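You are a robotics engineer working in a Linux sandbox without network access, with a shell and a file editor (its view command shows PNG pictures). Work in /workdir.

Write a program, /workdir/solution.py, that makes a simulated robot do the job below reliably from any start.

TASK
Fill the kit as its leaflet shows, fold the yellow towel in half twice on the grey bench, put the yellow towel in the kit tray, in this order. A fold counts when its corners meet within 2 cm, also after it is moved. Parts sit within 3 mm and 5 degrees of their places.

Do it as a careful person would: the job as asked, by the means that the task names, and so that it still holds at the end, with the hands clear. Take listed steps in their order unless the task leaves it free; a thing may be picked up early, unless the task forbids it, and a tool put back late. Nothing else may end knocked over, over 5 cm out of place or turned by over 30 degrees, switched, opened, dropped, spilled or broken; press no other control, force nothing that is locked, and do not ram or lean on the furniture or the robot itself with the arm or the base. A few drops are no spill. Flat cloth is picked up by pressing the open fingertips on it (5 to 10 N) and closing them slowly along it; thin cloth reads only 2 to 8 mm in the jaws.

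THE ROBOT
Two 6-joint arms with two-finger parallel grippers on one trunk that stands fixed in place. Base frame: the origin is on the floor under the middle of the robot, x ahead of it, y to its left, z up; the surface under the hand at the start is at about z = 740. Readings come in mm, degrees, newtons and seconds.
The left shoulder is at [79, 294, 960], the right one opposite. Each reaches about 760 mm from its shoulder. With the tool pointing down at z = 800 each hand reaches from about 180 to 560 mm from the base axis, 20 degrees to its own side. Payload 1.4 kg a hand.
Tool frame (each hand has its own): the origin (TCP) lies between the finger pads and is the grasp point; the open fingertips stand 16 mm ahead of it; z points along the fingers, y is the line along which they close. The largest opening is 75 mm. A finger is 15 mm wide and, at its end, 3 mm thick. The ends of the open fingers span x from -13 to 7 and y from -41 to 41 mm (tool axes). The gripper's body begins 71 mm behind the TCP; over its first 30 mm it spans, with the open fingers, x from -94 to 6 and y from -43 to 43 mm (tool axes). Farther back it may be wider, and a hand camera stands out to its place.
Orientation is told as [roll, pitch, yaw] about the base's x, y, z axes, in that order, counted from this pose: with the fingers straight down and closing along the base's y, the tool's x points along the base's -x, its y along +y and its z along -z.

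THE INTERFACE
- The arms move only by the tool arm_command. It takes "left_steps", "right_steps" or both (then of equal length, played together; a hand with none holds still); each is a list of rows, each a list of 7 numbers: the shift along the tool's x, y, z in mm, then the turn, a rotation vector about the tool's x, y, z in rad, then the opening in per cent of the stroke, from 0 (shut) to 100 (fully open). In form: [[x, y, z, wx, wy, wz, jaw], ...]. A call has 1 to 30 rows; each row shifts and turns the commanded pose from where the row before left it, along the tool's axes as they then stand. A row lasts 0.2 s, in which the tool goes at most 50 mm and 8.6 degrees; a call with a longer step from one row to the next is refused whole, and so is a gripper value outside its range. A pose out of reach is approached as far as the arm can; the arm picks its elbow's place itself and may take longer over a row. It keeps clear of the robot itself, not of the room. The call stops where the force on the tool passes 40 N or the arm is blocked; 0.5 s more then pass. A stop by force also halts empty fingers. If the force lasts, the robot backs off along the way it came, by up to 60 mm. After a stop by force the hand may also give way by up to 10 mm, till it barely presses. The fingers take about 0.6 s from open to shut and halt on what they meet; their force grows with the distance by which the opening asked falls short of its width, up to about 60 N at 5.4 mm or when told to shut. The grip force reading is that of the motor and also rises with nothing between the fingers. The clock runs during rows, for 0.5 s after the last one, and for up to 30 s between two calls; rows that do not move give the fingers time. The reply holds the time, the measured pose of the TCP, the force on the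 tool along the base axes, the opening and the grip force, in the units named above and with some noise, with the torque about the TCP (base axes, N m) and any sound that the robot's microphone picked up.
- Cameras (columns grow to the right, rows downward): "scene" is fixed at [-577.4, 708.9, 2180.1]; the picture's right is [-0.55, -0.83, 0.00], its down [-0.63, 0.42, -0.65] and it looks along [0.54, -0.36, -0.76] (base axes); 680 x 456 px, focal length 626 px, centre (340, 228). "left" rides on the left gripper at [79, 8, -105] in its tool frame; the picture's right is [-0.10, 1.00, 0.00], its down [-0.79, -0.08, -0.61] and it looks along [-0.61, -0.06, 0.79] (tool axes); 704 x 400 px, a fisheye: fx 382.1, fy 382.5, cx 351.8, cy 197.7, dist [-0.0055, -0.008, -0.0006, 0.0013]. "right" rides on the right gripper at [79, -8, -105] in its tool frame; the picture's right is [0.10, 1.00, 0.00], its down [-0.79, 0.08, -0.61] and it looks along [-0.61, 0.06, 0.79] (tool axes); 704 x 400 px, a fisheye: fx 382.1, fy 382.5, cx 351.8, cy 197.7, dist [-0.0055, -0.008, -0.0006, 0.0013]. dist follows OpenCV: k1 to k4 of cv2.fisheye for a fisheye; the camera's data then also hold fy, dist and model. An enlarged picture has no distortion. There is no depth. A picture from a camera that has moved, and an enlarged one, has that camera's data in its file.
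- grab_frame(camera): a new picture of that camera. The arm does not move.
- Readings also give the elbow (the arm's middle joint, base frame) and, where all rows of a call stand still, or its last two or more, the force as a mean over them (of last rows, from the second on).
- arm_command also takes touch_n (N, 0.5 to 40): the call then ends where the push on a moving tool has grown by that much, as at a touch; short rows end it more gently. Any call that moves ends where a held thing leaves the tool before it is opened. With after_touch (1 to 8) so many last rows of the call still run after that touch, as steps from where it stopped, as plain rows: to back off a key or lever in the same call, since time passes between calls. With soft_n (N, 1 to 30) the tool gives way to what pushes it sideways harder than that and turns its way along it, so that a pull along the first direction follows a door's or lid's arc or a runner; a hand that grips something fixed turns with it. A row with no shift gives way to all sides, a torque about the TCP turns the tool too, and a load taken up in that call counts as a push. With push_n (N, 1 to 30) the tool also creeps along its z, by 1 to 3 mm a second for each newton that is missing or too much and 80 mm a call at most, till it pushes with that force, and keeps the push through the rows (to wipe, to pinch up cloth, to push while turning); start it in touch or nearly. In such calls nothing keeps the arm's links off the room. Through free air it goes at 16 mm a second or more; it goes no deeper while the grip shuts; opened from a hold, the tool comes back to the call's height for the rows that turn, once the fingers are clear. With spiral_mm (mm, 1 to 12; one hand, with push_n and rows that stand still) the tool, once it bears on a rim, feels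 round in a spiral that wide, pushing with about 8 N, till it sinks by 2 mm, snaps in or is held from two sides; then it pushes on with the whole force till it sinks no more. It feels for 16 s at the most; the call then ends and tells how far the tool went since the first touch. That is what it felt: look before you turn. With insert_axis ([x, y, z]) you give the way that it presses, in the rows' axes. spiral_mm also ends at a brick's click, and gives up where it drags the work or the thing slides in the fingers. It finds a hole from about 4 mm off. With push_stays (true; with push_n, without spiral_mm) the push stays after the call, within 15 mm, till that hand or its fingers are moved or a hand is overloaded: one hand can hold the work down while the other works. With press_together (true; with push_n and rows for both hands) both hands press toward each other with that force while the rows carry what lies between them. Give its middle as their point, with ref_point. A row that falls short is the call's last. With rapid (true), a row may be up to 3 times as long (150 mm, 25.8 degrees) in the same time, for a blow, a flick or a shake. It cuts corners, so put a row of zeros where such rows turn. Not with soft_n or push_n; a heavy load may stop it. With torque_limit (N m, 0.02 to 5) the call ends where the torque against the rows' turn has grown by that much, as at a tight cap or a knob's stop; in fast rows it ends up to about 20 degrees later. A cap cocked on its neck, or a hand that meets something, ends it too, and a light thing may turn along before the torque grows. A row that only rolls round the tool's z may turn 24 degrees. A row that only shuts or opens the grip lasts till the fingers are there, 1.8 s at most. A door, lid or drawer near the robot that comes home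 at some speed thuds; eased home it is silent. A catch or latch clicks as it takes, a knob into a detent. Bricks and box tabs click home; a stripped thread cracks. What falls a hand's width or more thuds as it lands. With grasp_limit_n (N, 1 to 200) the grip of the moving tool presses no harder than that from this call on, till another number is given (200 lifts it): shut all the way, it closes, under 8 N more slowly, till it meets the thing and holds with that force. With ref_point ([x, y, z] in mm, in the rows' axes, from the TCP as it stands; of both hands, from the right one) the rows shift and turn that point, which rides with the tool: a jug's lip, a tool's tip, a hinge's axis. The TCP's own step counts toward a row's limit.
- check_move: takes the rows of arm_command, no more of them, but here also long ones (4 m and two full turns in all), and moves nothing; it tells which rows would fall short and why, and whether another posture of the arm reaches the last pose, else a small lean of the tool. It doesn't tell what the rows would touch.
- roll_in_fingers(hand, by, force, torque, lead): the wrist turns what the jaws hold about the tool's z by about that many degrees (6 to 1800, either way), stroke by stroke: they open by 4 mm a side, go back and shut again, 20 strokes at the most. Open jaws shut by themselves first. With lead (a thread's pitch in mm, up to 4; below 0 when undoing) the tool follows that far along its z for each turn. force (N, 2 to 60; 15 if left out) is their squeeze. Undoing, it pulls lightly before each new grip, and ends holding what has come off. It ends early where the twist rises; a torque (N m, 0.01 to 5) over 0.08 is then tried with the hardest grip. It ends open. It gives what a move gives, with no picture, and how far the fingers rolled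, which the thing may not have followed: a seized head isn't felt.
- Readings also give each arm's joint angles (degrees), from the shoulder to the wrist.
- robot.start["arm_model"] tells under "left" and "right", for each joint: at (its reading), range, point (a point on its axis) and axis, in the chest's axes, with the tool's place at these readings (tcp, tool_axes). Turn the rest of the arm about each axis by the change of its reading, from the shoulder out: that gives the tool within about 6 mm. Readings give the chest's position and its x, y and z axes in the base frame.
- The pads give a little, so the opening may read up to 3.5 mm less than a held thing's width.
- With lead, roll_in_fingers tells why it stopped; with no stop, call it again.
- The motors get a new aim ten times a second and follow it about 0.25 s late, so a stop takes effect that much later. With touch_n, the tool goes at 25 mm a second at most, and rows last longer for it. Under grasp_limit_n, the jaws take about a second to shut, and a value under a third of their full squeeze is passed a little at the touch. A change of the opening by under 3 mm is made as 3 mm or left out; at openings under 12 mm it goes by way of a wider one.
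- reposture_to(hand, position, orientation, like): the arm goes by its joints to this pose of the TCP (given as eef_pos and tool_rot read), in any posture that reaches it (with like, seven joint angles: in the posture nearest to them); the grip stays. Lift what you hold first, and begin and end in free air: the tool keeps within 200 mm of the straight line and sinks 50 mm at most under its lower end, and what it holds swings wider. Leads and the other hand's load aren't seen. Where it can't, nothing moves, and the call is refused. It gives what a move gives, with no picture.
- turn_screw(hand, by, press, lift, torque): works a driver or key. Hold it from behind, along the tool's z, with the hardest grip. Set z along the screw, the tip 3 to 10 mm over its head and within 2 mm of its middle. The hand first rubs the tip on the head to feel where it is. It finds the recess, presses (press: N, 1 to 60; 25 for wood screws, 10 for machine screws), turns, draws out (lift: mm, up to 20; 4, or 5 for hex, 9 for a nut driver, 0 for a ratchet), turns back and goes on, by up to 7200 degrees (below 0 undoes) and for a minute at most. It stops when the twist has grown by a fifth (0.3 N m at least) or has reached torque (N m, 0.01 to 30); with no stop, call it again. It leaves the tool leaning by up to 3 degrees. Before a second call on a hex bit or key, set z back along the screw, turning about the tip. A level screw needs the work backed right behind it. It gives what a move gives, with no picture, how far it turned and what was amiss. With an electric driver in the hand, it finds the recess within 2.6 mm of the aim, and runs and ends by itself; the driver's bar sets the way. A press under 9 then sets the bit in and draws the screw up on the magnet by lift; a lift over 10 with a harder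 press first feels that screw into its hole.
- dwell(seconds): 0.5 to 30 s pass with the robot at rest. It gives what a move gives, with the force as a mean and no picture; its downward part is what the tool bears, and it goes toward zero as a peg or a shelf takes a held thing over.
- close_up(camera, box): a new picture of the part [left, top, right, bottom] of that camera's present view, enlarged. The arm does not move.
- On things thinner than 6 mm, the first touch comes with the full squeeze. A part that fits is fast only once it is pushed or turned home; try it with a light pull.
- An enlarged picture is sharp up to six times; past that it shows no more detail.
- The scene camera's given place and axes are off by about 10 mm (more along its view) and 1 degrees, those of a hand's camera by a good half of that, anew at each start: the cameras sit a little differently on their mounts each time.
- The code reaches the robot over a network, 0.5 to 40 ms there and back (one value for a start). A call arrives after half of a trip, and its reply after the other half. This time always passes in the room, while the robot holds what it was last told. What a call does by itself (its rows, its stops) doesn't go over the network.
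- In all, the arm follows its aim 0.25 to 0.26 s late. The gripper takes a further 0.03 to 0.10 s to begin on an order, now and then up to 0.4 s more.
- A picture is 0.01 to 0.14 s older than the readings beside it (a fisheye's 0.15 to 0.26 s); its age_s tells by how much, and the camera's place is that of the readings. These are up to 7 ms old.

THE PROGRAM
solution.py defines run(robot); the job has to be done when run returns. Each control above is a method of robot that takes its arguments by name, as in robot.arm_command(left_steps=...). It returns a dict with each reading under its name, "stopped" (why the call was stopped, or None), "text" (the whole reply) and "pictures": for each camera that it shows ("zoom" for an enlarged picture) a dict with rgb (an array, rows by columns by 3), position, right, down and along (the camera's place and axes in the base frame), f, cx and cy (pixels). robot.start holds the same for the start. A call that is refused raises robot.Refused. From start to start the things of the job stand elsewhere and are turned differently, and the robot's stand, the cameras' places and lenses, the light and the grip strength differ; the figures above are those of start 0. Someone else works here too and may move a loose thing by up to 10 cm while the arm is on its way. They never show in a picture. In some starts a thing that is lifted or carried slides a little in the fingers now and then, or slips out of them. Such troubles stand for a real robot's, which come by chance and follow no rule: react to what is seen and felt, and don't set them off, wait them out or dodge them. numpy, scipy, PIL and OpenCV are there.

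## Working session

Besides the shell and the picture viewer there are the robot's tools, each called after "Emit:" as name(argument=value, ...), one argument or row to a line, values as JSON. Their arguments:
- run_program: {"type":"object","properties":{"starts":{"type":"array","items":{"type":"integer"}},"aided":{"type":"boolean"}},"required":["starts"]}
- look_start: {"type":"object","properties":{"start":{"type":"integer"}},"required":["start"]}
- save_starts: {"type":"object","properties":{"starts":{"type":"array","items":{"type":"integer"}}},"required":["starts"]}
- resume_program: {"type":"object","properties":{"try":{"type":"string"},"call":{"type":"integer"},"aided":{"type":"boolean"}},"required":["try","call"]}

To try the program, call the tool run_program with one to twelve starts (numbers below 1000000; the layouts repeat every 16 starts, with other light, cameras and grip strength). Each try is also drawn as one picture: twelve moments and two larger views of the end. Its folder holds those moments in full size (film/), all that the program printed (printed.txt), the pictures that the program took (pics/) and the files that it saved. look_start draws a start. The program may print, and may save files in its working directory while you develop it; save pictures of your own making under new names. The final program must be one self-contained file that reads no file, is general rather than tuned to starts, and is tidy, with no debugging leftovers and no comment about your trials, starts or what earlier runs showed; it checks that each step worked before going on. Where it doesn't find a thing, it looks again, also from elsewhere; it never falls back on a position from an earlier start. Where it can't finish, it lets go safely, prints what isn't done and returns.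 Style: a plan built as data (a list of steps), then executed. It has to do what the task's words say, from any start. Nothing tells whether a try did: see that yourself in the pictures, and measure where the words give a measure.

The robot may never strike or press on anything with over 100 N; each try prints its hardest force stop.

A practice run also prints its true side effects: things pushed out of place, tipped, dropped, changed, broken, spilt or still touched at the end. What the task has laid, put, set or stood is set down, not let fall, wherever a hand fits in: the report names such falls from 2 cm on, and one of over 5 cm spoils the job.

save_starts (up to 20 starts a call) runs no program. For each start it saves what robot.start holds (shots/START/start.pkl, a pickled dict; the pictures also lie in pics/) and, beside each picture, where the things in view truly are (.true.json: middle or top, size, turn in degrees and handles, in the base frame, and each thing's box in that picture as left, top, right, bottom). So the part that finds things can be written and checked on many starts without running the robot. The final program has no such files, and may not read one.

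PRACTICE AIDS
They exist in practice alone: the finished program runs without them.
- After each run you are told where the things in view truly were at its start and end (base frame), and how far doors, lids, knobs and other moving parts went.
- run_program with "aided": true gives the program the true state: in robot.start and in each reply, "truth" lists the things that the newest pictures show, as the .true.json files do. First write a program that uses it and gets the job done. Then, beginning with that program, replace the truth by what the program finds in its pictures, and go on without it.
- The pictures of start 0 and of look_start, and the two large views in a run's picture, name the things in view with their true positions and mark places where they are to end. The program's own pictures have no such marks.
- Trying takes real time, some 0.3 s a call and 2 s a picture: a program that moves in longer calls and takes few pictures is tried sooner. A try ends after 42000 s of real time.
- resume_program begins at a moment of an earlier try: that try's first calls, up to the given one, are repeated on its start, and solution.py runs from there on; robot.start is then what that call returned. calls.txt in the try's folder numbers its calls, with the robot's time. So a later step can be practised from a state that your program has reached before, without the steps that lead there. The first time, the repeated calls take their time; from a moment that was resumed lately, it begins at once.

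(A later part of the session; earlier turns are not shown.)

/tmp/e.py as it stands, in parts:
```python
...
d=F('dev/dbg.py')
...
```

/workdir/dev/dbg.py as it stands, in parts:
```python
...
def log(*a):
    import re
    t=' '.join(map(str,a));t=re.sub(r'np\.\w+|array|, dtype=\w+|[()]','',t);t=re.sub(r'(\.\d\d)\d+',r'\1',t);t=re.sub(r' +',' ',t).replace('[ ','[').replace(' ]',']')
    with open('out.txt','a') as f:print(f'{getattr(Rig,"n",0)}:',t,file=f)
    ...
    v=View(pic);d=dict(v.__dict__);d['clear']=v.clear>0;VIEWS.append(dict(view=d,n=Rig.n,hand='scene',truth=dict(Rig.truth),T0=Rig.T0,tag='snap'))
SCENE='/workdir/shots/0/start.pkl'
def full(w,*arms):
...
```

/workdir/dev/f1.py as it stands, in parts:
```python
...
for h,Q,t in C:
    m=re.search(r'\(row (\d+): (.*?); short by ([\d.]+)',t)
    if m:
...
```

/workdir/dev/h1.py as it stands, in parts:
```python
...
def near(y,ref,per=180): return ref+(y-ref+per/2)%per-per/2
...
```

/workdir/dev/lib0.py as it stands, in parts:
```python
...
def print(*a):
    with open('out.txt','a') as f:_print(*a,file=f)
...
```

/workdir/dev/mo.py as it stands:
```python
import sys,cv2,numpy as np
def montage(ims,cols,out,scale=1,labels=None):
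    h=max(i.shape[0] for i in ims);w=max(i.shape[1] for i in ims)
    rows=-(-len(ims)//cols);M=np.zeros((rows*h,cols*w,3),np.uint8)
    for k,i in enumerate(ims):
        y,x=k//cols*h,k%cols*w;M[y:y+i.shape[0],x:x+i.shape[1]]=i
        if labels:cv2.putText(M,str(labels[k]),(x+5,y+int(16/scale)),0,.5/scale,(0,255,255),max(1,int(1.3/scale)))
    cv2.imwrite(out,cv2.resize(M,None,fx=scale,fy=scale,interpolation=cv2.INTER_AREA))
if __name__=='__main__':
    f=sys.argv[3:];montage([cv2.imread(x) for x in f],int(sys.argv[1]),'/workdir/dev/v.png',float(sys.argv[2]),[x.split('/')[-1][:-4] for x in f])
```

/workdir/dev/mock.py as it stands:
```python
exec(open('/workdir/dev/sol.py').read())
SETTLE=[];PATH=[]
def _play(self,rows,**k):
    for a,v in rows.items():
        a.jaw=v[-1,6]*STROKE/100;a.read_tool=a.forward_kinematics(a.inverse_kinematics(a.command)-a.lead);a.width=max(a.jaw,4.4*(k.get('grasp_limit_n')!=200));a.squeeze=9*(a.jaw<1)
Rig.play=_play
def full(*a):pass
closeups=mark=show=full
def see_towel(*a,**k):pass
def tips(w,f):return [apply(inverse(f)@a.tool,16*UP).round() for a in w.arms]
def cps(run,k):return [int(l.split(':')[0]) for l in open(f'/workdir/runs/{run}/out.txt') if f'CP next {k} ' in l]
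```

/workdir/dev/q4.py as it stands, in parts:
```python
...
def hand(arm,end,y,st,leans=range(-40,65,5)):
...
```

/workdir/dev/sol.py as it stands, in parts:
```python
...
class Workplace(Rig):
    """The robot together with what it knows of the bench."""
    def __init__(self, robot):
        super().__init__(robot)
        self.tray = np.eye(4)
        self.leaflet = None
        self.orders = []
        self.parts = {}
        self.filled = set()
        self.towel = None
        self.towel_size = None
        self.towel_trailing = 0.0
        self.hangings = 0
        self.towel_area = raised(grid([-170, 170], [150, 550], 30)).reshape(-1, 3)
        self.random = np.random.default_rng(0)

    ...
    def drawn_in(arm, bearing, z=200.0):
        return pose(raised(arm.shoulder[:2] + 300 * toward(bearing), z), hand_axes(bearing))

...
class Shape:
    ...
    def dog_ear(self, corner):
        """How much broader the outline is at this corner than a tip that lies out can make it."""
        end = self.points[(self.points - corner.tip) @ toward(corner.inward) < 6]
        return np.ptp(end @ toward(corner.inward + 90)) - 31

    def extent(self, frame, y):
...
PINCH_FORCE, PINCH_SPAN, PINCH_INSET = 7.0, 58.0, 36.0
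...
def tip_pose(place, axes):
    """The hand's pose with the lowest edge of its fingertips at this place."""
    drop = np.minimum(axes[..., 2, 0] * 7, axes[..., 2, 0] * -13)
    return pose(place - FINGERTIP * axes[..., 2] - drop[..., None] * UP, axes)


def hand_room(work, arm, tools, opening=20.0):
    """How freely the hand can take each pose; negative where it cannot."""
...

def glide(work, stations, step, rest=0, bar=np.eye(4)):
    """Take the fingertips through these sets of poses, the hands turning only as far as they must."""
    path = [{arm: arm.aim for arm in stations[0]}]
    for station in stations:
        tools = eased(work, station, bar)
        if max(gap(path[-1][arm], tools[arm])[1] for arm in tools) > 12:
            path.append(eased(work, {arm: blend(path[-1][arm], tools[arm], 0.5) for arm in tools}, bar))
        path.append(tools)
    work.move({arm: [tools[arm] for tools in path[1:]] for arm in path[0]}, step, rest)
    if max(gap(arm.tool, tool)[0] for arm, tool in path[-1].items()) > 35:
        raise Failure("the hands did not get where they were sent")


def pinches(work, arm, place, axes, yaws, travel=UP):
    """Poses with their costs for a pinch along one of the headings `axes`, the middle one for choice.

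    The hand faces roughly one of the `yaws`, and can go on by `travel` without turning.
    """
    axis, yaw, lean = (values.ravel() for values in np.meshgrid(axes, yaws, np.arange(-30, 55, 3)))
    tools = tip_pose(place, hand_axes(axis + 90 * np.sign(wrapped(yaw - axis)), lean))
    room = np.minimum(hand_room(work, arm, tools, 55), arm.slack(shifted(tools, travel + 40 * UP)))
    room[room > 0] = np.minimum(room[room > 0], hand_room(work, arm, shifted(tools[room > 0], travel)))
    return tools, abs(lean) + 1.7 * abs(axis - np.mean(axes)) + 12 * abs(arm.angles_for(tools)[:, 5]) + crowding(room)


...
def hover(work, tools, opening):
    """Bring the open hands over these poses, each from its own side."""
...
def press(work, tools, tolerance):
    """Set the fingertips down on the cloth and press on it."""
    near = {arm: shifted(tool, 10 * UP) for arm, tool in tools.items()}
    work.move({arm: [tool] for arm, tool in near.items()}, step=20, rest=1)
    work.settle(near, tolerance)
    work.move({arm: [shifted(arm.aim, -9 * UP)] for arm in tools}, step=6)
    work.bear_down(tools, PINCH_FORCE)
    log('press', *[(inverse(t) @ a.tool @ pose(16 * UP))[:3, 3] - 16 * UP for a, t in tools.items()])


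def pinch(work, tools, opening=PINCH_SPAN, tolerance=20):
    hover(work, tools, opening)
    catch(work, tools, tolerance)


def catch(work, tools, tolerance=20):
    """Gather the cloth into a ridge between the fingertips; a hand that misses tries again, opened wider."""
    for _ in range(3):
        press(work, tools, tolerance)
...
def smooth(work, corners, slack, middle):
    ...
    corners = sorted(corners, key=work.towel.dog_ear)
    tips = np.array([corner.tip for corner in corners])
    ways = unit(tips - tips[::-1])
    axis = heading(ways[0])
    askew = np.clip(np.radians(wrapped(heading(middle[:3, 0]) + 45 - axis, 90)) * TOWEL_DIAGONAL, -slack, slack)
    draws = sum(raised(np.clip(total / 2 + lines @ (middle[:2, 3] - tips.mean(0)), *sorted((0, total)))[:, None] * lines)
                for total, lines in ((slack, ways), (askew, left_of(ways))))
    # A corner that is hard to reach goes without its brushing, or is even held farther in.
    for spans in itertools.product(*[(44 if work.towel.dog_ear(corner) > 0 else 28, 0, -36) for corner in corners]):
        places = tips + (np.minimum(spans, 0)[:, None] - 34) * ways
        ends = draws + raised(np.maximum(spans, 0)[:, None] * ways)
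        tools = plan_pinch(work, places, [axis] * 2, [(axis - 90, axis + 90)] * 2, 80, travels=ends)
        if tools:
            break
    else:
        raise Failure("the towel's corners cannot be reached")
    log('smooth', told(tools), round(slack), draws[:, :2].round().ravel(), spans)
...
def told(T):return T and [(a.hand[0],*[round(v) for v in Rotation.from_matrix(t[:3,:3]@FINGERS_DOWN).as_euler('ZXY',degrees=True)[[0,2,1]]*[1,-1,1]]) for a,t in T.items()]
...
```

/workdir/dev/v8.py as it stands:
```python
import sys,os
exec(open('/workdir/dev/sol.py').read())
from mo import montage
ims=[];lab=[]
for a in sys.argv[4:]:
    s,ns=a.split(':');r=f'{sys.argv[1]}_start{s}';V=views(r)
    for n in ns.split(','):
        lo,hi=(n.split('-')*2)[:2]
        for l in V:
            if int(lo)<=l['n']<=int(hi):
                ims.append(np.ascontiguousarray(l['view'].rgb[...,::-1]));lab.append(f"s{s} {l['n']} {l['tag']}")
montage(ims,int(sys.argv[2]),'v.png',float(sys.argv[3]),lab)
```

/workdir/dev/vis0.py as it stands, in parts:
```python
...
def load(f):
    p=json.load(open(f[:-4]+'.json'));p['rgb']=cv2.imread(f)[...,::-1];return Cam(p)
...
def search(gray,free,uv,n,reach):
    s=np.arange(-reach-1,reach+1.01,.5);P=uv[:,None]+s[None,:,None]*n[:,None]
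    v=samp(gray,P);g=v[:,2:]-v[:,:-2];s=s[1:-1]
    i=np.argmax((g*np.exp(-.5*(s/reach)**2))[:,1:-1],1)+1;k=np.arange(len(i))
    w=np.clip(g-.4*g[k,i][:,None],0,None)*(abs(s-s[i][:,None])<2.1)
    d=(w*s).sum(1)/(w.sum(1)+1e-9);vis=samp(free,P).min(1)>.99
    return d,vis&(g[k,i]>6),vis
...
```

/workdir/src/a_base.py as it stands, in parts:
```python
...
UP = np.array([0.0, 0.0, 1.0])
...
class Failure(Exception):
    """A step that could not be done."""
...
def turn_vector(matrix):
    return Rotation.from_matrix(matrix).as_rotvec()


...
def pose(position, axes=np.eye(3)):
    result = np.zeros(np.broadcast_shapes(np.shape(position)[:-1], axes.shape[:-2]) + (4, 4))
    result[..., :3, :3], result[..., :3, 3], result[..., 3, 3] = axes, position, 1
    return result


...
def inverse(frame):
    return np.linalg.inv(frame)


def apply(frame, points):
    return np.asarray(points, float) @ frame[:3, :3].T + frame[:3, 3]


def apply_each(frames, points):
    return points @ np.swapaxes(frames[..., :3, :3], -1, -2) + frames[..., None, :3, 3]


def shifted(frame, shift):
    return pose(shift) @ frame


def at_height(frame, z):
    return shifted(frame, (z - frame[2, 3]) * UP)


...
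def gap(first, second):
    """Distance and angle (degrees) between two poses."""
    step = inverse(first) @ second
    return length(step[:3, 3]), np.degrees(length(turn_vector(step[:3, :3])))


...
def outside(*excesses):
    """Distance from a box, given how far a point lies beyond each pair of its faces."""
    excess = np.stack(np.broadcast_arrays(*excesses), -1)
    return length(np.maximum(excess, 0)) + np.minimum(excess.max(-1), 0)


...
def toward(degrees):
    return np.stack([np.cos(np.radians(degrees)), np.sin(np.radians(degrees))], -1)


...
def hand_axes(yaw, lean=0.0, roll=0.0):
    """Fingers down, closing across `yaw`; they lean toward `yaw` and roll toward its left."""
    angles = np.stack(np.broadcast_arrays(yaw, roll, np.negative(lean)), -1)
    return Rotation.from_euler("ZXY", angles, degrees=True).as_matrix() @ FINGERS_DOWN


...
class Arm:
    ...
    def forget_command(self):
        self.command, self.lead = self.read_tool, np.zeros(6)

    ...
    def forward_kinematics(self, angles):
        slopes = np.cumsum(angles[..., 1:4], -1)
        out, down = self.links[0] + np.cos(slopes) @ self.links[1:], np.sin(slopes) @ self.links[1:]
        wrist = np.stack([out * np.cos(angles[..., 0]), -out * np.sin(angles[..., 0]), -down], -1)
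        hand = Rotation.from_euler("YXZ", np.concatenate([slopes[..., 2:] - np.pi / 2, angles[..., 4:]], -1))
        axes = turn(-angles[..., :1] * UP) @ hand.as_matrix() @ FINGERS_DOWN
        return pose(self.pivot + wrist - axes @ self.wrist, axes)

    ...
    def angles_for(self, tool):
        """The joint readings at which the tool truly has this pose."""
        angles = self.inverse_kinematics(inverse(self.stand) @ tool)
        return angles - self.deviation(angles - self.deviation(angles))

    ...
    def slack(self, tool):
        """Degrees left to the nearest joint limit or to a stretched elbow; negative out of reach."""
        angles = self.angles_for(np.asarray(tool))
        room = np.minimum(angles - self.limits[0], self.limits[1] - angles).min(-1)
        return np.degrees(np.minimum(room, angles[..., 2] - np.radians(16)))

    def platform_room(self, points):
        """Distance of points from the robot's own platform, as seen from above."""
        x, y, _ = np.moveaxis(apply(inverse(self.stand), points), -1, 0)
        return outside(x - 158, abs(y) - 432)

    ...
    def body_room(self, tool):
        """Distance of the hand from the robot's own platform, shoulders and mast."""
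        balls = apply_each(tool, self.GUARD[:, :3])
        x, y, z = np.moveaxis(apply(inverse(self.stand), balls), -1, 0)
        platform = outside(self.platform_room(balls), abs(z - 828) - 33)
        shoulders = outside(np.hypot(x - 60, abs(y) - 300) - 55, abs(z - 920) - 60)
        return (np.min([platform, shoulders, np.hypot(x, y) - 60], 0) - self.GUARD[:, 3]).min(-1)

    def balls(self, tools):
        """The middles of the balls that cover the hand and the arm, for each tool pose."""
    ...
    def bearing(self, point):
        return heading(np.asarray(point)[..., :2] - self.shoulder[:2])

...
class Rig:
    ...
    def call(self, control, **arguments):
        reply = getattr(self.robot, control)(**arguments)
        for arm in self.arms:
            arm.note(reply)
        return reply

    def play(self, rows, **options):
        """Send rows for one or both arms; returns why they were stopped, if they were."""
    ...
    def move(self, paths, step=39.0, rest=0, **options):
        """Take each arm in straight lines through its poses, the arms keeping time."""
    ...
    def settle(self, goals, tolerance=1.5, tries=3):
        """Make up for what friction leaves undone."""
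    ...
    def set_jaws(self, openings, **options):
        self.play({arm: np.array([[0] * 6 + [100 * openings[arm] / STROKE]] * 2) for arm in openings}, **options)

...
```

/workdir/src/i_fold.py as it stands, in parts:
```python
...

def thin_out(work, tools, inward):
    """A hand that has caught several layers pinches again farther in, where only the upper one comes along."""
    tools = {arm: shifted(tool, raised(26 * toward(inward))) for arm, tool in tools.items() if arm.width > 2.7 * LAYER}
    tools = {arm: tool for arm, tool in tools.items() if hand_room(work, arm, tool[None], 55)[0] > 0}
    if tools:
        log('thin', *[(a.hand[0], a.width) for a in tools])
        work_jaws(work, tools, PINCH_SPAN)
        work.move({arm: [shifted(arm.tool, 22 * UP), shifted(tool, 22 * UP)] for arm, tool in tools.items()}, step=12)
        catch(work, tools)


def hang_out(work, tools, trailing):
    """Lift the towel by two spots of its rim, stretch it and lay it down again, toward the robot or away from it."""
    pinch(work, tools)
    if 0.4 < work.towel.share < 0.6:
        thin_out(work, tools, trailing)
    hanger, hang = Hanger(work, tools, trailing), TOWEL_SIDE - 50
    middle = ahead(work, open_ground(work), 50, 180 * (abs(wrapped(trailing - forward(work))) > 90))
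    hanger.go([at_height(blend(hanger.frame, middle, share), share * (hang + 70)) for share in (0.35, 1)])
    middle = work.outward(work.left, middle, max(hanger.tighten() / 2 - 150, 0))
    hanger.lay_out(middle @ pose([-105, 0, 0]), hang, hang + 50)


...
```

```bash
cd /workdir && cat dev/l3.py | head -50; grep -B3 -m2 "robot's body" runs/167_start74/out.txt | cut -c1-200;  grep -B2 -m1 "robot's body" runs/169_start86/out.txt runs/167_start68/out.txt runs/167_start73/out.txt runs/165_start45/out.txt | cut -c1-220
```

```text
__name__='x'
exec(open('l2.py').read())
w=lay2();a=w.right;a.width=0;m=foam_marks(w);R=[];E=tray_edges(np.array([0,0,300.]),[])[:,:3]
for reach,b,aside,lean,z in itertools.product((260,300,350),(20,30,40,55),(-70,-90,-105,-120),(-15,0,15,30),(150,230)):
    t=(a.rough_stand@pose(raised(apply(inverse(a.rough_stand),a.shoulder)[:2]+reach*toward(b),z+740),hand_axes(b+aside,lean)))[None]
    e=(t@a.mount)[0,:3,3]-m.mean(0)
    R.append((w.in_sight(a,t,m,20).mean().round(2),unit(e)[2].round(2),w.in_sight(a,t,E,10).mean().round(2),round(length(e)),reach,b,aside,lean,z,a.slack(t)[0].round(),a.body_room(t)[0].round()))
R=[r for r in R if r[-1]>20 and r[-2]>3]
for r in sorted(R,key=lambda r:-r[0]-r[1]-r[2]/2)[:25]:print(*r)
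print(np.degrees(a.limits))
210: take stamp -129 [153.2 -223.4] True [0, 0, 0, 0, 0, 0], 0.64, 0.78
217:  hold [1 0 -2 0 3 0] 0.54 0.79 tray 183, 0.99
219:  hold [-1 0 0 0 0 0] 0.59 0.61 tray 149, 0.99
228: REACH ["right hand n: row 4 row 4: the arm would meet the robot's body; short by 4.0 mm and 0.0 degrees"]
232: REACH ["right hand n: row 4 row 4: the arm would meet the robot's body; short by 3.0 mm and 0.0 degrees"]
runs/169_start86/out.txt-5: found 260 30 230 331, 0.95 [446.6 -206.4 740.] -0.35
runs/169_start86/out.txt-30: cal left [1.1 1.7 1.7 1.7 1.3 1.1 1. 1.5 0.8 0.6]
runs/169_start86/out.txt:45: REACH ["right hand n: row 11 row 11: the arm would meet the robot's body; short by 3.0 mm and 2.0 degrees"]
--
runs/167_start68/out.txt-357: smooth ['r', 38, 12, 0, 'l', 38, 0, 0] 43 [51. 4. -9. 12.] 28, 28
runs/167_start68/out.txt-362: stroked 0.0/38.9N z3 0.0/38.9N z3 [[160,-23,9],[-146,-24,10],[-134,305,1],[160,295,1]]
runs/167_start68/out.txt:364: REACH ["left hand o: row 8 row 8: the arm would meet the robot's body; short by 6.0 mm and 1.0 degrees"]
--
runs/167_start73/out.txt-412: CP next 10 mark t 952.5 1317
runs/167_start73/out.txt-412: pair [43. 212. -65. 131.] 135 -53 ['l', 25, -15, 0, 'r', 29, 33, 0]
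runs/167_start73/out.txt:418: REACH ["right hand n: row 7 row 7: the arm would meet the robot's body; short by 4.0 mm and 1.0 degrees"]
--
runs/165_start45/out.txt-545: smooth ['r', -38, 0, 0, 'l', -38, 0, 0] 51
runs/165_start45/out.txt-549: stroked 0.0/40.0N z3 0.0/42.7N z1 [[-202,3,9],[78,-12,1],[78,323,1],[-190,306,22]]
runs/165_start45/out.txt:550: REACH ["right hand n: row 10 row 10: the arm would meet the robot's body; short by 3.0 mm and 1.0 degrees"]
```

```bash
cd /workdir && cat > dev/m_probe.py <<'EOF'
@guarded
def run(robot):
    open('/workdir/dev/dbg.py').read()
    w=Workplace(robot);a=w.left;rg=np.random.default_rng(1);R=[]
    n=40000
    T=tip_pose(np.c_[rg.uniform(170,380,n),rg.uniform(-100,480,n),rg.uniform(0,90,n)],hand_axes(rg.uniform(-100,100,n),rg.uniform(-30,55,n)))
    br=a.body_room(T);T=T[(a.slack(T)>2)&(br>2)&(br<70)][:260]
    for t in T:
        mid=w.drawn_in(a,a.bearing(t[:3,3]),220)
        c=[a.read_tool]+[a.forward_kinematics(a.angles_for(p)) for p in (mid,shifted(t,[60,0,40]),t)]
        st=inverse(c[:-1])@c[1:]
        rows=np.c_[st[:,:3,3],turn_vector(st[:,:3,:3]),[100]*3]
        try:R.append((t,robot.check_move(left_steps=rows.tolist())['text']))
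        except robot.Refused as e:R.append((t,'REF '+str(e)))
    pickle.dump(R,open('/workdir/dev/probe.pkl','wb'))
    bad=[t for t,x in R if 'row 3' in x and 'body' in x and t[2,3]>50]
    t=at_height(pose([150,60,100],hand_axes(-60)),100)
    for k in range(2):
        z0=w.right.read_tool[2,3]
        w.move({a:[t],w.right:[shifted(w.right.aim,[0,0,60])]},step=25)
        log(w.last['text']);log(w.last['stopped'],z0,w.right.read_tool[2,3],w.right.command[2,3])
        w.set_jaws({w.right:75});log(w.right.read_tool[2,3])
EOF
./mk.sh dev/m_probe.py
```

```text
(no output)
```

Emit:
run_program(
  starts=[0],
  aided=true,
)

```text
start 0: the program ran to its end; ended at 6 s after 264 calls; force stops 0; side effects: none; picture: runs/170_start0/film.png
truly, at the start (base frame, mm): red plum stamp middle [372.0, -189.0, 760.0], turned 6.0 degrees; blue wave stamp middle [398.0, -303.0, 760.0], turned 167.0 degrees; green pine stamp middle [606.0, -168.0, 760.0], turned 37.0 degrees; purple iris stamp middle [316.0, -292.0, 760.0], turned 147.0 degrees; red ink jar middle [464.0, -340.0, 760.0], turned 137.0 degrees; blue ink jar middle [444.0, -231.0, 760.0], turned 59.0 degrees; green ink jar middle [509.0, -223.0, 760.0], turned 87.0 degrees; yellow towel middle [476.0, 320.0, 761.0], its own corners [[503.0, 335.0, 741.0], [512.0, 238.0, 748.0], [498.0, 262.0, 789.0], [377.0, 364.0, 741.0]], 28% lying open; grey bench top [585.0, 180.0, 740.0], turned 90.0 degrees; kit tray top [499.0, -5.0, 745.0], turned 90.0 degrees; kit tray middle [445.0, -5.0, 753.0], turned -90.0 degrees
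truly, at the end (base frame, mm): red plum stamp middle [372.0, -189.0, 760.0], turned 6.0 degrees; blue wave stamp middle [398.0, -303.0, 760.0], turned 167.0 degrees; green pine stamp middle [606.0, -168.0, 760.0], turned 37.0 degrees; purple iris stamp middle [316.0, -292.0, 760.0], turned 147.0 degrees; red ink jar middle [464.0, -340.0, 760.0], turned 137.0 degrees; blue ink jar middle [444.0, -231.0, 760.0], turned 59.0 degrees; green ink jar middle [509.0, -223.0, 760.0], turned 87.0 degrees; yellow towel middle [476.0, 320.0, 761.0], its own corners [[503.0, 335.0, 741.0], [512.0, 238.0, 748.0], [498.0, 262.0, 789.0], [377.0, 364.0, 741.0]], 28% lying open; grey bench top [585.0, 180.0, 740.0], turned 90.0 degrees; kit tray top [499.0, -5.0, 745.0], turned 90.0 degrees; kit tray middle [445.0, -5.0, 753.0], turned -90.0 degrees
```

```bash
cd /workdir && grep -vE "^(left|right|chest|clock)_? ?[a-z_ ]*:" runs/170_start0/out.txt | cut -c1-400; grep -E "out of reach" runs/170_start0/out.txt | cut -c1-400
```

```text
1: REACH ["left hand o: row 9 row 9: the arm would meet the robot's body; short by 19.0 mm and 4.0 degrees"]
1: clock: 3.9
left hand out of reach, approached as far as the arm can: row 9 row 9: the arm would meet the robot's body; short by 19.0 mm and 4.0 degrees
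left joints allow a turn about the tool's z of: [0.0, -90.0]
right joints allow a turn about the tool's z of: [160.0, -80.0]
1: None 956.5 1005.2 1014.41
2: 1005.1
3: REACH ["left hand o: row 1 row 1: the arm would meet the robot's body; short by 24.0 mm and 6.0 degrees"]
3: clock: 5.6
left hand out of reach, approached as far as the arm can: row 1 row 1: the arm would meet the robot's body; short by 24.0 mm and 6.0 degrees
left joints allow a turn about the tool's z of: [0.0, -90.0]
right joints allow a turn about the tool's z of: [160.0, -80.0]
3: None 1005.1 1023.2 1080.69
4: 1023.4
4: real time 22
left hand out of reach, approached as far as the arm can: row 9 row 9: the arm would meet the robot's body; short by 19.0 mm and 4.0 degrees
left hand out of reach, approached as far as the arm can: row 1 row 1: the arm would meet the robot's body; short by 24.0 mm and 6.0 degrees
```

```bash
cd /workdir/dev && cat l2.py | head -30; cat > pr1.py <<'EOF'
__name__='x'
exec(open('l2.py').read())
import pickle
w=Workplace(type('R',(),dict(start=pickle.load(open('/workdir/shots/0/start.pkl','rb'))))());a=w.left
R=pickle.load(open('probe.pkl','rb'));print(len(R));print(Counter(re.sub(r'[\d.]+ (mm|degrees)','',x)[:110] for t,x in R).most_common(8))
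T=np.array([t for t,x in R]);bad=np.array([bool(re.search(r"row 3[^;]*body",x)) for t,x in R]);ok=np.array(['row 1' not in x and 'row 2' not in x for t,x in R])
B=a.balls(T);x,y,z=np.moveaxis(apply(inverse(a.stand),B),-1,0)
P=outside(a.platform_room(B),abs(z-828)-33);S=outside(np.hypot(x-60,abs(y)-300)-55,abs(z-920)-60)
print(bad.sum(),ok.sum())
good=ok&~bad
print('min over good P',P[good].min(0).round());print('min over good S',S[good].min(0).round())
for k in np.flatnonzero(bad&ok):print(T[k][:3,3].round(),told({a:T[k]}),a.body_room(T[k][None]).round(),'P',P[k,12:16].round(),'S',S[k,12:16].round(),np.degrees(a.angles_for(T[k])).round(),re.findall(r'short by ([\d.]+)',R[k][1]))
EOF
python3 pr1.py | cut -c1-230
```

```text
exec(open('mock.py').read())
import types
def lay2():
    S=pickle.load(open('../shots/2/start.pkl','rb'));w=Workplace(types.SimpleNamespace(start=S));T=inverse(pose([240,-389,740],yawed(-45)))
    for a in w.arms:a.rough_stand=T;a.set_errors(a.errors);a.calibrated=True
    f=apply(T,View(S['pictures']['scene']).onto([[268,82],[190,214]],740));w.leaflet=pose(raised(f.mean(0)-[15,0,0]),yawed(heading(f[1]-f[0])-90)),length(f[1]-f[0])/2
    w.call=lambda *a,**k:0
    return w
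if __name__=='__main__':
  w=lay2();print(w.leaflet[0][:2,3],heading(w.leaflet[0][:3,0]),w.leaflet[1],np.degrees(w.right.limits));w.tray=pose([0,-350,0]);R=[]
  for yaw in(0,15,30,45,60):
    for y in range(160,420,40):
      for dx in(0,):
        x=-200+165*(np.cos(np.radians(yaw))+np.sin(np.radians(yaw)))+dx;f=pose([x,y,0],yawed(yaw));P=lambda *p:apply(f,raised(p))[:,:2];o=[]
        for pl,ax,ys,play in((P([-125,125],[-125,-125]),[yaw-12,yaw+12],[yaw]*2,50),(P([125,125],[125,-125]),[yaw+12,yaw-12],[yaw]*2,50),(P([138,138],[-138,-138]),[yaw+45]*2,[(yaw-45,yaw+135)]*2,80),(P([138,-138],[-138,138]),[yaw-45]*2,[(yaw+45,yaw-135)]*2,80),(P([0,128],[0,-128]),[yaw]*2,[(yaw-90,yaw+90)]*2,10)):
            t=plan_pinch(w,pl,ax,ys,play);o.append('/'.join(f'{h}{l}' for h,_,l,_ in told(t)) if t else '-')
        print(yaw,round(x),y,'leaf',round(w.leaflet_room(raised(P([165,165],[165,-165],[165,0]))).min()),*o)
260
[('every row is in reach', 232), ("left hand would fall short: row 3 (row 3: the arm would meet the robot's body; short by  and ; no clear postur", 24), ('left hand would fall short: row 2 (row 2: joint 4 at its end (1 is at the s
25 257
min over good P [ 37.  43.  29.  59.  15.  68.  37.  58.  29.  73.  17.  68. 118.  90. 130. 173. 198. 218. 239. 204. 169.]
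min over good S [106.  90.  75.  97.  14.  88. 107. 108.  76. 119.  24.  88. 152.  87.  78. 105. 145. 185. 216. 153.  92.]
[177.  -1.  35.] [('l', -31, -26, 0)] [4.] P [147. 165. 179. 191.] S [255. 261. 273. 293.] [ 59. -36.  69.  80. -12.  26.] ['15.0']
[189. 387.  72.] [('l', -35, -29, 0)] [3.] P [193. 203. 224. 246.] S [230. 197. 183. 177.] [ -5. -71. 125.  59.  18. -36.] ['14.0']
[232.  50.  45.] [('l', 31, 18, 0)] [5.] P [140. 172. 210. 241.] S [299. 251. 228. 212.] [ 57. -68. 111.  46.  18.  87.] ['3.0']
[291. -49.  28.] [('l', -21, 53, 0)] [12.] P [102.  90. 141. 185.] S [234. 240. 209. 196.] [ 67. -56. 118. -15.  35.  31.] ['28.0']
[268. 161.  18.] [('l', 50, 27, 0)] [2.] P [150. 156. 193. 227.] S [258. 195. 178. 173.] [ 42. -70. 126.  35.  27.  92.] ['6.0']
[198. 164.  93.] [('l', -88, -3, 0)] [5.] P [155. 203. 241. 271.] S [243. 198. 186. 183.] [ 53. -86. 124.  55.   1. -35.] ['16.0']
[196. 383.  97.] [('l', -61, -10, 0)] [7.] P [187. 210. 240. 267.] S [181. 143. 144. 154.] [ -7. -99. 137.  56.   9. -68.] ['14.0']
[215. 185.  94.] [('l', -97, 1, 0)] [17.] P [170. 209. 244. 273.] S [227. 182. 174. 174.] [ 46. -91. 128.  53.  -1. -51.] ['3.0']
[191. 319.  80.] [('l', 43, -8, 0)] [4.] P [179. 201. 232. 260.] S [201. 158. 153. 159.] [-20. -90. 133.  55.  -3.  23.] ['12.0']
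[207. 302.  78.] [('l', -64, -17, 0)] [8.] P [170. 193. 224. 253.] S [209. 167. 160. 162.] [ 23. -84. 131.  55.  11. -40.] ['6.0']
[214. 360.  30.] [('l', 57, 3, 0)] [7.] P [155. 158. 199. 236.] S [205. 140. 133. 142.] [-27. -83. 139.  31.   1.  29.] ['8.0']
[208. 113.  86.] [('l', -73, -9, 0)] [9.] P [154. 200. 232. 257.] S [302. 269. 246. 227.] [ 56. -69. 105.  63.   3. -16.] ['8.0']
[228. 217.  93.] [('l', -95, -26, 0)] [8.] P [127. 177. 214. 245.] S [257. 223. 207. 196.] [ 51. -72. 118.  65.  18. -41.] ['11.0']
[205. 260.  72.] [('l', -8, -5, 0)] [4.] P [198. 207. 234. 260.] S [218. 169. 161. 164.] [ 13. -87. 131.  51.  -0.   5.] ['6.0']
[276. 302.  72.] [('l', 19, 30, 0)] [3.] P [197. 178. 216. 251.] S [178. 104. 108. 132.] [   4. -104.  148.   18.   11.   20.] ['4.0']
[193. 426.  39.] [('l', -47, -22, 0)] [7.] P [172. 166. 197. 228.] S [218. 168. 155. 156.] [-14. -71. 133.  40.  19. -59.] ['9.0']
[205.  77.  54.] [('l', 48, -10, 0)] [10.] P [168. 179. 213. 243.] S [266. 205. 188. 181.] [ 41. -74. 123.  41. -10.  89.] ['3.0']
[235. 412.  19.] [('l', -98, -16, 0)] [11.] P [139. 125. 173. 216.] S [175. 106. 100. 119.] [  -9.  -78.  148.   15.   15. -107.] ['7.0']
[223. 234.  62.] [('l', -76, 12, 0)] [8.] P [174. 185. 222. 256.] S [189. 130. 129. 144.] [ 24. -97. 141.  38. -10. -51.] ['8.0']
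[212.  87.  55.] [('l', -46, 6, 0)] [8.] P [157. 181. 217. 248.] S [297. 232. 211. 200.] [ 54. -73. 116.  41.   1.   8.] ['6.0']
[224. 220.  47.] [('l', -75, 42, 0)] [3.] P [145. 144. 193. 235.] S [152.  77.  86. 117.] [  2. -97. 154.  19. -40. -68.] ['13.0']
[227. 365.  49.] [('l', -13, 20, 0)] [5.] P [161. 164. 208. 246.] S [175. 104. 107. 130.] [-24. -98. 147.  25. -12. -36.] ['5.0']
[196. 402.  88.] [('l', -55, -10, 0)] [8.] P [185. 203. 234. 263.] S [192. 148. 146. 155.] [-14. -95. 136.  53.   9. -68.] ['12.0']
[285. 143.  29.] [('l', 24, 53, 0)] [12.] P [ 83. 106. 161. 206.] S [247. 172. 155. 155.] [ 58. -68. 133.  14.  53.  77.] ['38.0']
[223.  40.  72.] [('l', -52, 27, 0)] [4.] P [166. 178. 221. 255.] S [276. 197. 179. 176.] [ 59. -82. 126.  19.   3.   6.] ['6.0']
```

```bash
cd /workdir/dev && cat >> pr1.py <<'EOF'
print(a.wrist)
t76=tip_pose(np.array([286.,125,80]),hand_axes(-20,48));T=np.r_[T,t76[None]];good=np.r_[good,False];K=[k for k in np.flatnonzero(bad&ok) if told({a:T[k]})[0][2]>45]+[len(T)-1]
for p in ([-45,0,-168],[-45,0,-200],[-45,0,-230],[-45,0,-260],[-20,0,-200],[-70,0,-200]):
    B=apply_each(T,np.array([p],float));x,y,z=np.moveaxis(apply(inverse(a.stand),B),-1,0);P=outside(a.platform_room(B),abs(z-828)-33)[:,0];S=outside(np.hypot(x-60,abs(y)-300)-55,abs(z-920)-60)[:,0]
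    print('X',p,np.sort(P[good])[:5].round(),P[K].round(),np.sort(S[good])[:5].round(),S[K].round())
B=a.balls(T);x,y,z=np.moveaxis(apply(inverse(a.stand),B),-1,0);P=outside(a.platform_room(B),abs(z-828)-33);S=outside(np.hypot(x-60,abs(y)-300)-55,abs(z-920)-60)
print('X',P[-1].round(),S[-1].round(),np.degrees(a.angles_for(t76)).round(),a.body_room(t76[None]))
print('X',np.sort(P[good,12])[:6],np.sort(P[good,13])[:6])
EOF
python3 pr1.py | grep -A9 -E "^\[ *-?[0-9.]+ +-?[0-9.]+ +-[0-9.]+\]$" | cut -c1-330
```

```text
[ -44.     0.  -166.3]
X [-45, 0, -168] [68. 82. 86. 87. 91.] [ 55.  52. 124.] [ 88. 110. 112. 116. 117.] [263. 183. 132.]
X [-45, 0, -200] [ 78.  87.  89. 103. 105.] [ 64.  63. 142.] [ 90. 110. 111. 115. 115.] [263. 181. 114.]
X [-45, 0, -230] [ 89.  93. 101. 107. 113.] [ 81.  81. 162.] [ 87. 100. 109. 111. 111.] [249. 182. 102.]
X [-45, 0, -260] [ 97. 110. 111. 117. 124.] [ 99.  99. 182.] [ 63.  90.  95. 111. 112.] [235. 185.  99.]
X [-20, 0, -200] [57. 66. 69. 82. 84.] [ 43.  43. 124.] [75. 87. 91. 96. 97.] [255. 181.  98.]
X [-70, 0, -200] [ 98.  99. 107. 111. 124.] [ 86.  85. 162.] [107. 124. 124. 125. 127.] [263. 182. 133.]
X [124. 137.  70. 150.  -8. 124. 126. 152.  93. 158.  -8. 124. 174. 163. 208. 246. 283. 320. 357. 293. 228.] [230. 234. 197. 217.  88. 132. 228. 217. 172. 205.  76. 132. 184.  99. 101. 127. 164. 201. 238. 174. 109.] [  48. -102.  149.   -3.   20.   19.] [-19.7]
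X [117.7 118.7 132.2 133.2 133.6 136.5] [ 89.6  92.4  99.1 112.8 119.6 121.7]
```

```bash
cd /workdir && cat > dev/w16.py <<'EOF'
import sys,os,re,numpy as np
for r in sorted(os.listdir('/workdir/runs')):
    if not re.search(sys.argv[1],r) or not os.path.exists(f'/workdir/runs/{r}/out.txt'):continue
    for l in open(f'/workdir/runs/{r}/out.txt'):
        w=l.split()
        if len(w)<2:continue
        if w[1]=='shape':sh=l
        elif w[1]=='slacks':sl=l.strip().split(' ',2)[2]
        elif w[1]=='FLIP' and sh.split()[-1][:2]=='[[':
            c=np.array(eval(sh.split()[-1]));m=re.search(r'\[(-?\d+)\. +(-?\d+)\.\] (-?\d+) \[(\d+)\. +(\d+)\.\] (\d+) (\[[^[]*?\])?',sh);x,y,a,p,q,st=map(float,m.groups()[:6]);a=np.radians(a)
            d=(c[:,:2]-[x,y])@np.array([[np.cos(a),-np.sin(a)],[np.sin(a),np.cos(a)]]);ins=(np.array([p,q])/2-abs(d)).sum(1)/2**.5
            o=[np.argmax(d@s) for s in([-1,-1],[1,-1],[1,1],[-1,1])]
            print(r.replace('_start','/'),w[0],'%dx%d/%d'%(p,q,st),m[7],sl,' '.join('%d:z%d/%d'%(k,c[k,2],ins[k]) for k in o))
EOF
python3 dev/w16.py '^16[0-9]'; python3 sm.py '^1(5[7-9]|6)' | grep -oE "F2@[0-9]+\([^)]*\)( TRAY@[0-9]+\([^)]*\))?" | sed -E 's/@[0-9]+//g' | tr '\n' ';'; echo; grep -h -A3 " thin " runs/169*/out.txt | grep -E "thin|pinch" | tr '\n' ';' | sed -E 's/[0-9]+: //g'
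```

```text
165/40 403: 294x319/28 [6, 17, 14, 11] [38.1 42.9] [-12, -18, 33, -12] 1:z1/5 0:z6/13 3:z3/40 2:z4/9
165/42 373: 331x313/9 [3, 11, 3, 1] [3.7 10.2] [-15, 6, -12, -14] 2:z4/-1 1:z1/24 0:z1/-2 3:z1/-3
165/42 473: 296x312/12 [3, 1, 3, 2] [29. 25.2] [-13, -14, -14, 2] 3:z1/0 0:z1/-6 1:z12/4 2:z1/-4
165/45 428: 309x332/9 [-1, 4, 11, 2] [8.9 5.6] [-13, -15, 4, -15] 1:z1/-5 0:z1/-2 3:z1/31 2:z1/0
167/64 359: 311x333/8 [0, 6, 10, 4] [7.4 7.4] [-12, -14, 11, -14] 1:z3/-2 0:z1/0 3:z1/22 2:z1/0
167/65 407: 311x331/9 [6, 5, -1, 4] [3.5 7.5] [14, -12, -14, -16] 3:z1/21 2:z4/1 1:z1/-6 0:z1/0
169/76 519: 313x331/8 [7, 5, 10, 10] [14.6 12.9] [10, -14, 4, -14] 1:z1/17 0:z5/4 3:z1/15 2:z1/4
169/76 606: 299x335/10 [-1, 1, 7, 14] [9.2 18.9] [-14, -14, -14, 3] 2:z5/-2 3:z9/-4 0:z1/5 1:z18/33
169/76 737: 302x330/27 [17, 3, 10, 6] [32.9 15.9] [-7, -14, 11, -15] 3:z1/11 2:z1/-1 1:z1/20 0:z1/1
169/78 428: 329x312/7 [0, 0, 5, 3] [4.9 3.3] [-14, -12, -14, 2] 0:z5/0 3:z12/0 2:z1/0 1:z1/8
169/80 389: 328x314/16 [4, 20, 7, -5] [9.2 14.7] [-14, 25, -12, -14] 0:z12/5 3:z1/43 2:z6/4 1:z1/-5
169/80 504: 331x314/9 [2, 1, 13, 2] [11.9 -1.2] [-14, -13, 0, -14] 1:z2/0 2:z1/-3 3:z20/14 0:z1/-1
169/80 602: 314x310/10 [-3, 12, 2, 8] [10.6 31.5] [-14, 8, -15, -5] 0:z4/-6 3:z1/24 2:z2/-2 1:z1/1
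169/81 335: 293x332/21 [-11, 3, 13, 4] [12.6 17.8] [-14, -9, 11, -14] 1:z5/-14 0:z1/-4 3:z1/25 2:z1/14
169/85 362: 307x332/11 [-2, 4, 16, 7] [14.6 11.8] [-14, -14, 19, -14] 1:z2/-6 0:z1/-1 3:z1/27 2:z1/2
169/85 458: 285x333/12 [1, 2, 7, 3] [22.8 19.9] [-14, 1, -12, -13] 2:z1/-2 3:z19/8 0:z1/1 1:z1/-1
169/85 543: 315x334/11 [0, 7, 14, 5] [7.8 5.9] [-14, -13, 14, -12] 1:z1/-4 0:z1/2 3:z1/28 2:z2/0
F2(100x157/2 e18) TRAY(173x157/7 e14);F2(92x157/4 e21) TRAY(171x158/6 e12);F2(92x162/6 e23) TRAY(161x172/10 e12);F2(99x159/4 e18) TRAY(169x162/7 e13);F2(123x158/4 e25) TRAY(166x157/4 e15);F2(299x155/9 e22) TRAY(174x158/7 e26);F2(82x164/4 e18) TRAY(156x168/8 e9);F2(338x155/3 e20) TRAY(169x159/6 e9);F2(111x156/7 e25) TRAY(170x160/6 e16);
thin 'r', 3.2 'l', 8.0;STOP stopped in row 7 left hand: the held thing left the tool; the commanded pose is now the measured one;pinch 'r', 2.4 'l', 19.2;thin 'r', 3.6;pinch 'r', 15.4;thin 'l', 3.6;STOP stopped in row 10 left hand: the held thing left the tool; the commanded pose is now the measured one;thin 'l', 5.8;STOP stopped in row 12 left hand: the held thing left the tool; the commanded pose is now the measured one;pinch 'l', 2.4;thin 'r', 3.9;pinch 'r', 3.9;thin 'r', 3.6;pinch 'r', 4.5;thin 'r', 11.0;pinch 'r', 16.0;thin 'r', 3.8;pinch 'r', 5.3;thin 'r', 3.8 'l', 4.9;pinch 'r', 4.6 'l', 12.2;Traceback (most recent call last):
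  File "/workdir/sm.py", line 5, in <module>
    for l in open(f'/workdir/runs/{r}/out.txt'):
             ~~~~^^^^^^^^^^^^^^^^^^^^^^^^^^^^^^
FileNotFoundError: [Errno 2] No such file or directory: '/workdir/runs/166_start48/out.txt'
```

```bash
cd /workdir && python3 sm.py '^(14|15[0-6]|167)' 2>&1 | grep -oE "F2@[0-9]+\([^)]*\)( TRAY@[0-9]+\([^)]*\))?" | sed -E 's/@[0-9]+//g' | tr '\n' ';'; cd dev; python3 v8.py 169 4 0.42 84:444-471 83:720-750 | tail -2
```

```text
F2(114x158/3 e23) TRAY(164x159/5 e13);F2(206x156/5 e11) TRAY(171x159/6 e9);F2(99x158/5 e29) TRAY(171x158/10 e17);F2(133x156/4 e29) TRAY(163x157/7 e27);F2(96x161/6 e17) TRAY(171x161/6 e13);
```

View /workdir/dev/v.png

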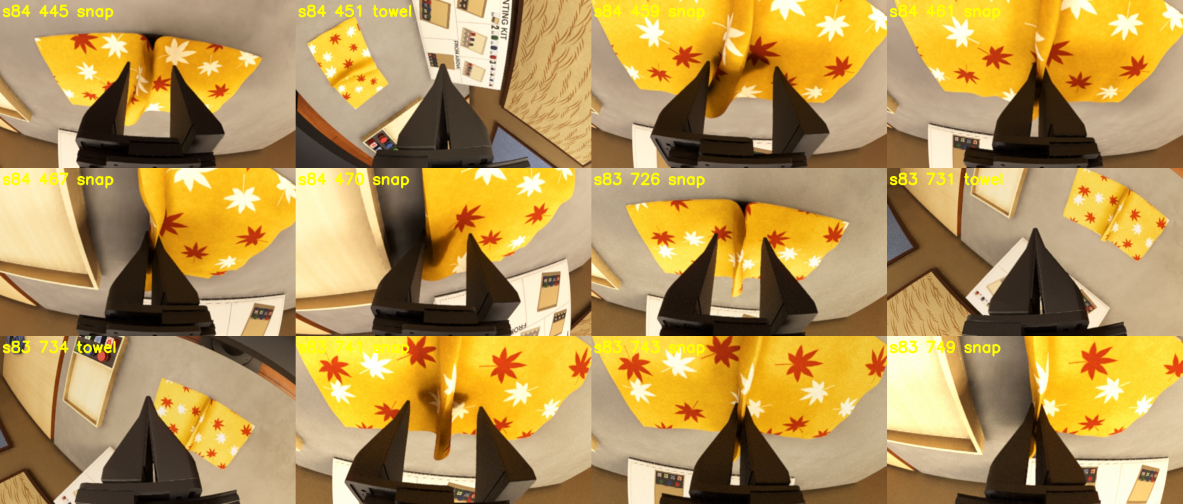

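```bash
cd /workdir && ./ed <<'EOF'
F('a').rep('''        for arm in self.arms:
            if reply["stopped"] or re.search(f"{arm.hand} hand.*out of reach", reply["text"]):
                arm.forget_command()
        return reply["stopped"]
''','''        # Where one arm would meet the robot, the rows of both end there.
        stopped = reply["stopped"] or "".join(re.findall("would meet.*", reply["text"]))
        for arm in self.arms:
            if reply["stopped"] or (stopped and arm in rows) or f"{arm.hand} hand out of reach" in reply["text"]:
                arm.forget_command()
        return stopped
''')
F('c').rep('''        self.hangings = 0
''','''        self.hangings = 0
        self.vain_hangings = 0
''')
F('h').rep('''    room = np.minimum(hand_room(work, arm, tools, 55), arm.slack(shifted(tools, travel + 40 * UP)))
''','''    room = np.min([hand_room(work, arm, tools, 55), arm.slack(shifted(tools, travel + 40 * UP)),
                   arm.body_room(shifted(tools, 55 * UP)) - 4], 0)
''').rep('''    work.move({arm: [tool] for arm, tool in near.items()}, step=20, rest=1)
    work.settle(near, tolerance)
''','''    work.move({arm: [tool] for arm, tool in near.items()}, step=20, rest=1)
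    check_arrival(near)
    work.settle(near, tolerance)
''').rep('''    if max(gap(arm.tool, tool)[0] for arm, tool in path[-1].items()) > 35:
        raise Failure("the hands did not get where they were sent")
''','''    check_arrival(path[-1])
''').rep('''def glide(work,''','''def check_arrival(tools):
    if max(gap(arm.tool, tool)[0] for arm, tool in tools.items()) > 35:
        raise Failure("the hands did not get where they were sent")


def glide(work,''').rep('''def pinch(work, tools, opening=PINCH_SPAN, tolerance=20):
    hover(work, tools, opening)
    catch(work, tools, tolerance)


def catch(work, tools, tolerance=20):
    """Gather the cloth into a ridge between the fingertips; a hand that misses tries again, opened wider."""
    for _ in range(3):''','''def pinch(work, tools, opening=PINCH_SPAN, tolerance=20):
    """Gather the cloth into a ridge between the fingertips; a hand that misses tries again, opened wider."""
    hover(work, tools, opening)
    for _ in range(3):''').rep('work.towel.dog_ear(corner) > 0','work.towel.dog_ear(corner) > -2')
F('g').rep('''        return np.ptp(end @ toward(corner.inward + 90)) - 31
''','''        return min(np.ptp(end @ toward(corner.inward + 90)) - 33, 3 * (corner.bluntness - 4))
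''')
F('i').sub('def thin_out(','def hang_out(','').rep('''    if 0.4 < work.towel.share < 0.6:
        thin_out(work, tools, trailing)
''','')
EOF
cat ed | head -30; sed -n '/^def hang_out/,/^def rim_grips/p' src/i_fold.py; grep -h "out of reach" runs/1[0-6]*/printed.txt runs/1[0-6]*/out.txt 2>/dev/null | cut -c1-100 | sed -E 's/[0-9]+/N/g' | sort | uniq -c | sort -rn | head -5; grep -h REACH runs/16*/out.txt | sed -E 's/[0-9.]+/N/g' | cut -c1-110 | sort | uniq -c | sort -rn | head
```

```text
#!/bin/bash
cd /workdir/dev; (echo "from ed import F"; cat) | python3 -
def hang_out(work, tools, trailing):
    """Lift the towel by two spots of its rim, stretch it and lay it down again, toward the robot or away from it."""
    pinch(work, tools)
    hanger, hang = Hanger(work, tools, trailing), TOWEL_SIDE - 50
    middle = ahead(work, open_ground(work), 50, 180 * (abs(wrapped(trailing - forward(work))) > 90))
    hanger.go([at_height(blend(hanger.frame, middle, share), share * (hang + 70)) for share in (0.35, 1)])
    middle = work.outward(work.left, middle, max(hanger.tighten() / 2 - 150, 0))
    hanger.lay_out(middle @ pose([-105, 0, 0]), hang, hang + 50)


def rim_grips(work):
     55 N: REACH ["left hand o: row N row N: the arm would meet the robot's body; short by N mm and N degrees"]
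     23 N: REACH ["right hand n: row N row N: the arm would meet the robot's body; short by N mm and N degrees"]
      3 N: REACH ['right hand n: row N row N: joint N at its end N is at the shoulder; short by N mm and N degrees']
      1 N: REACH ["left hand o: row N row N: the arm can't take that pose from this posture; short by N mm and N degre
```

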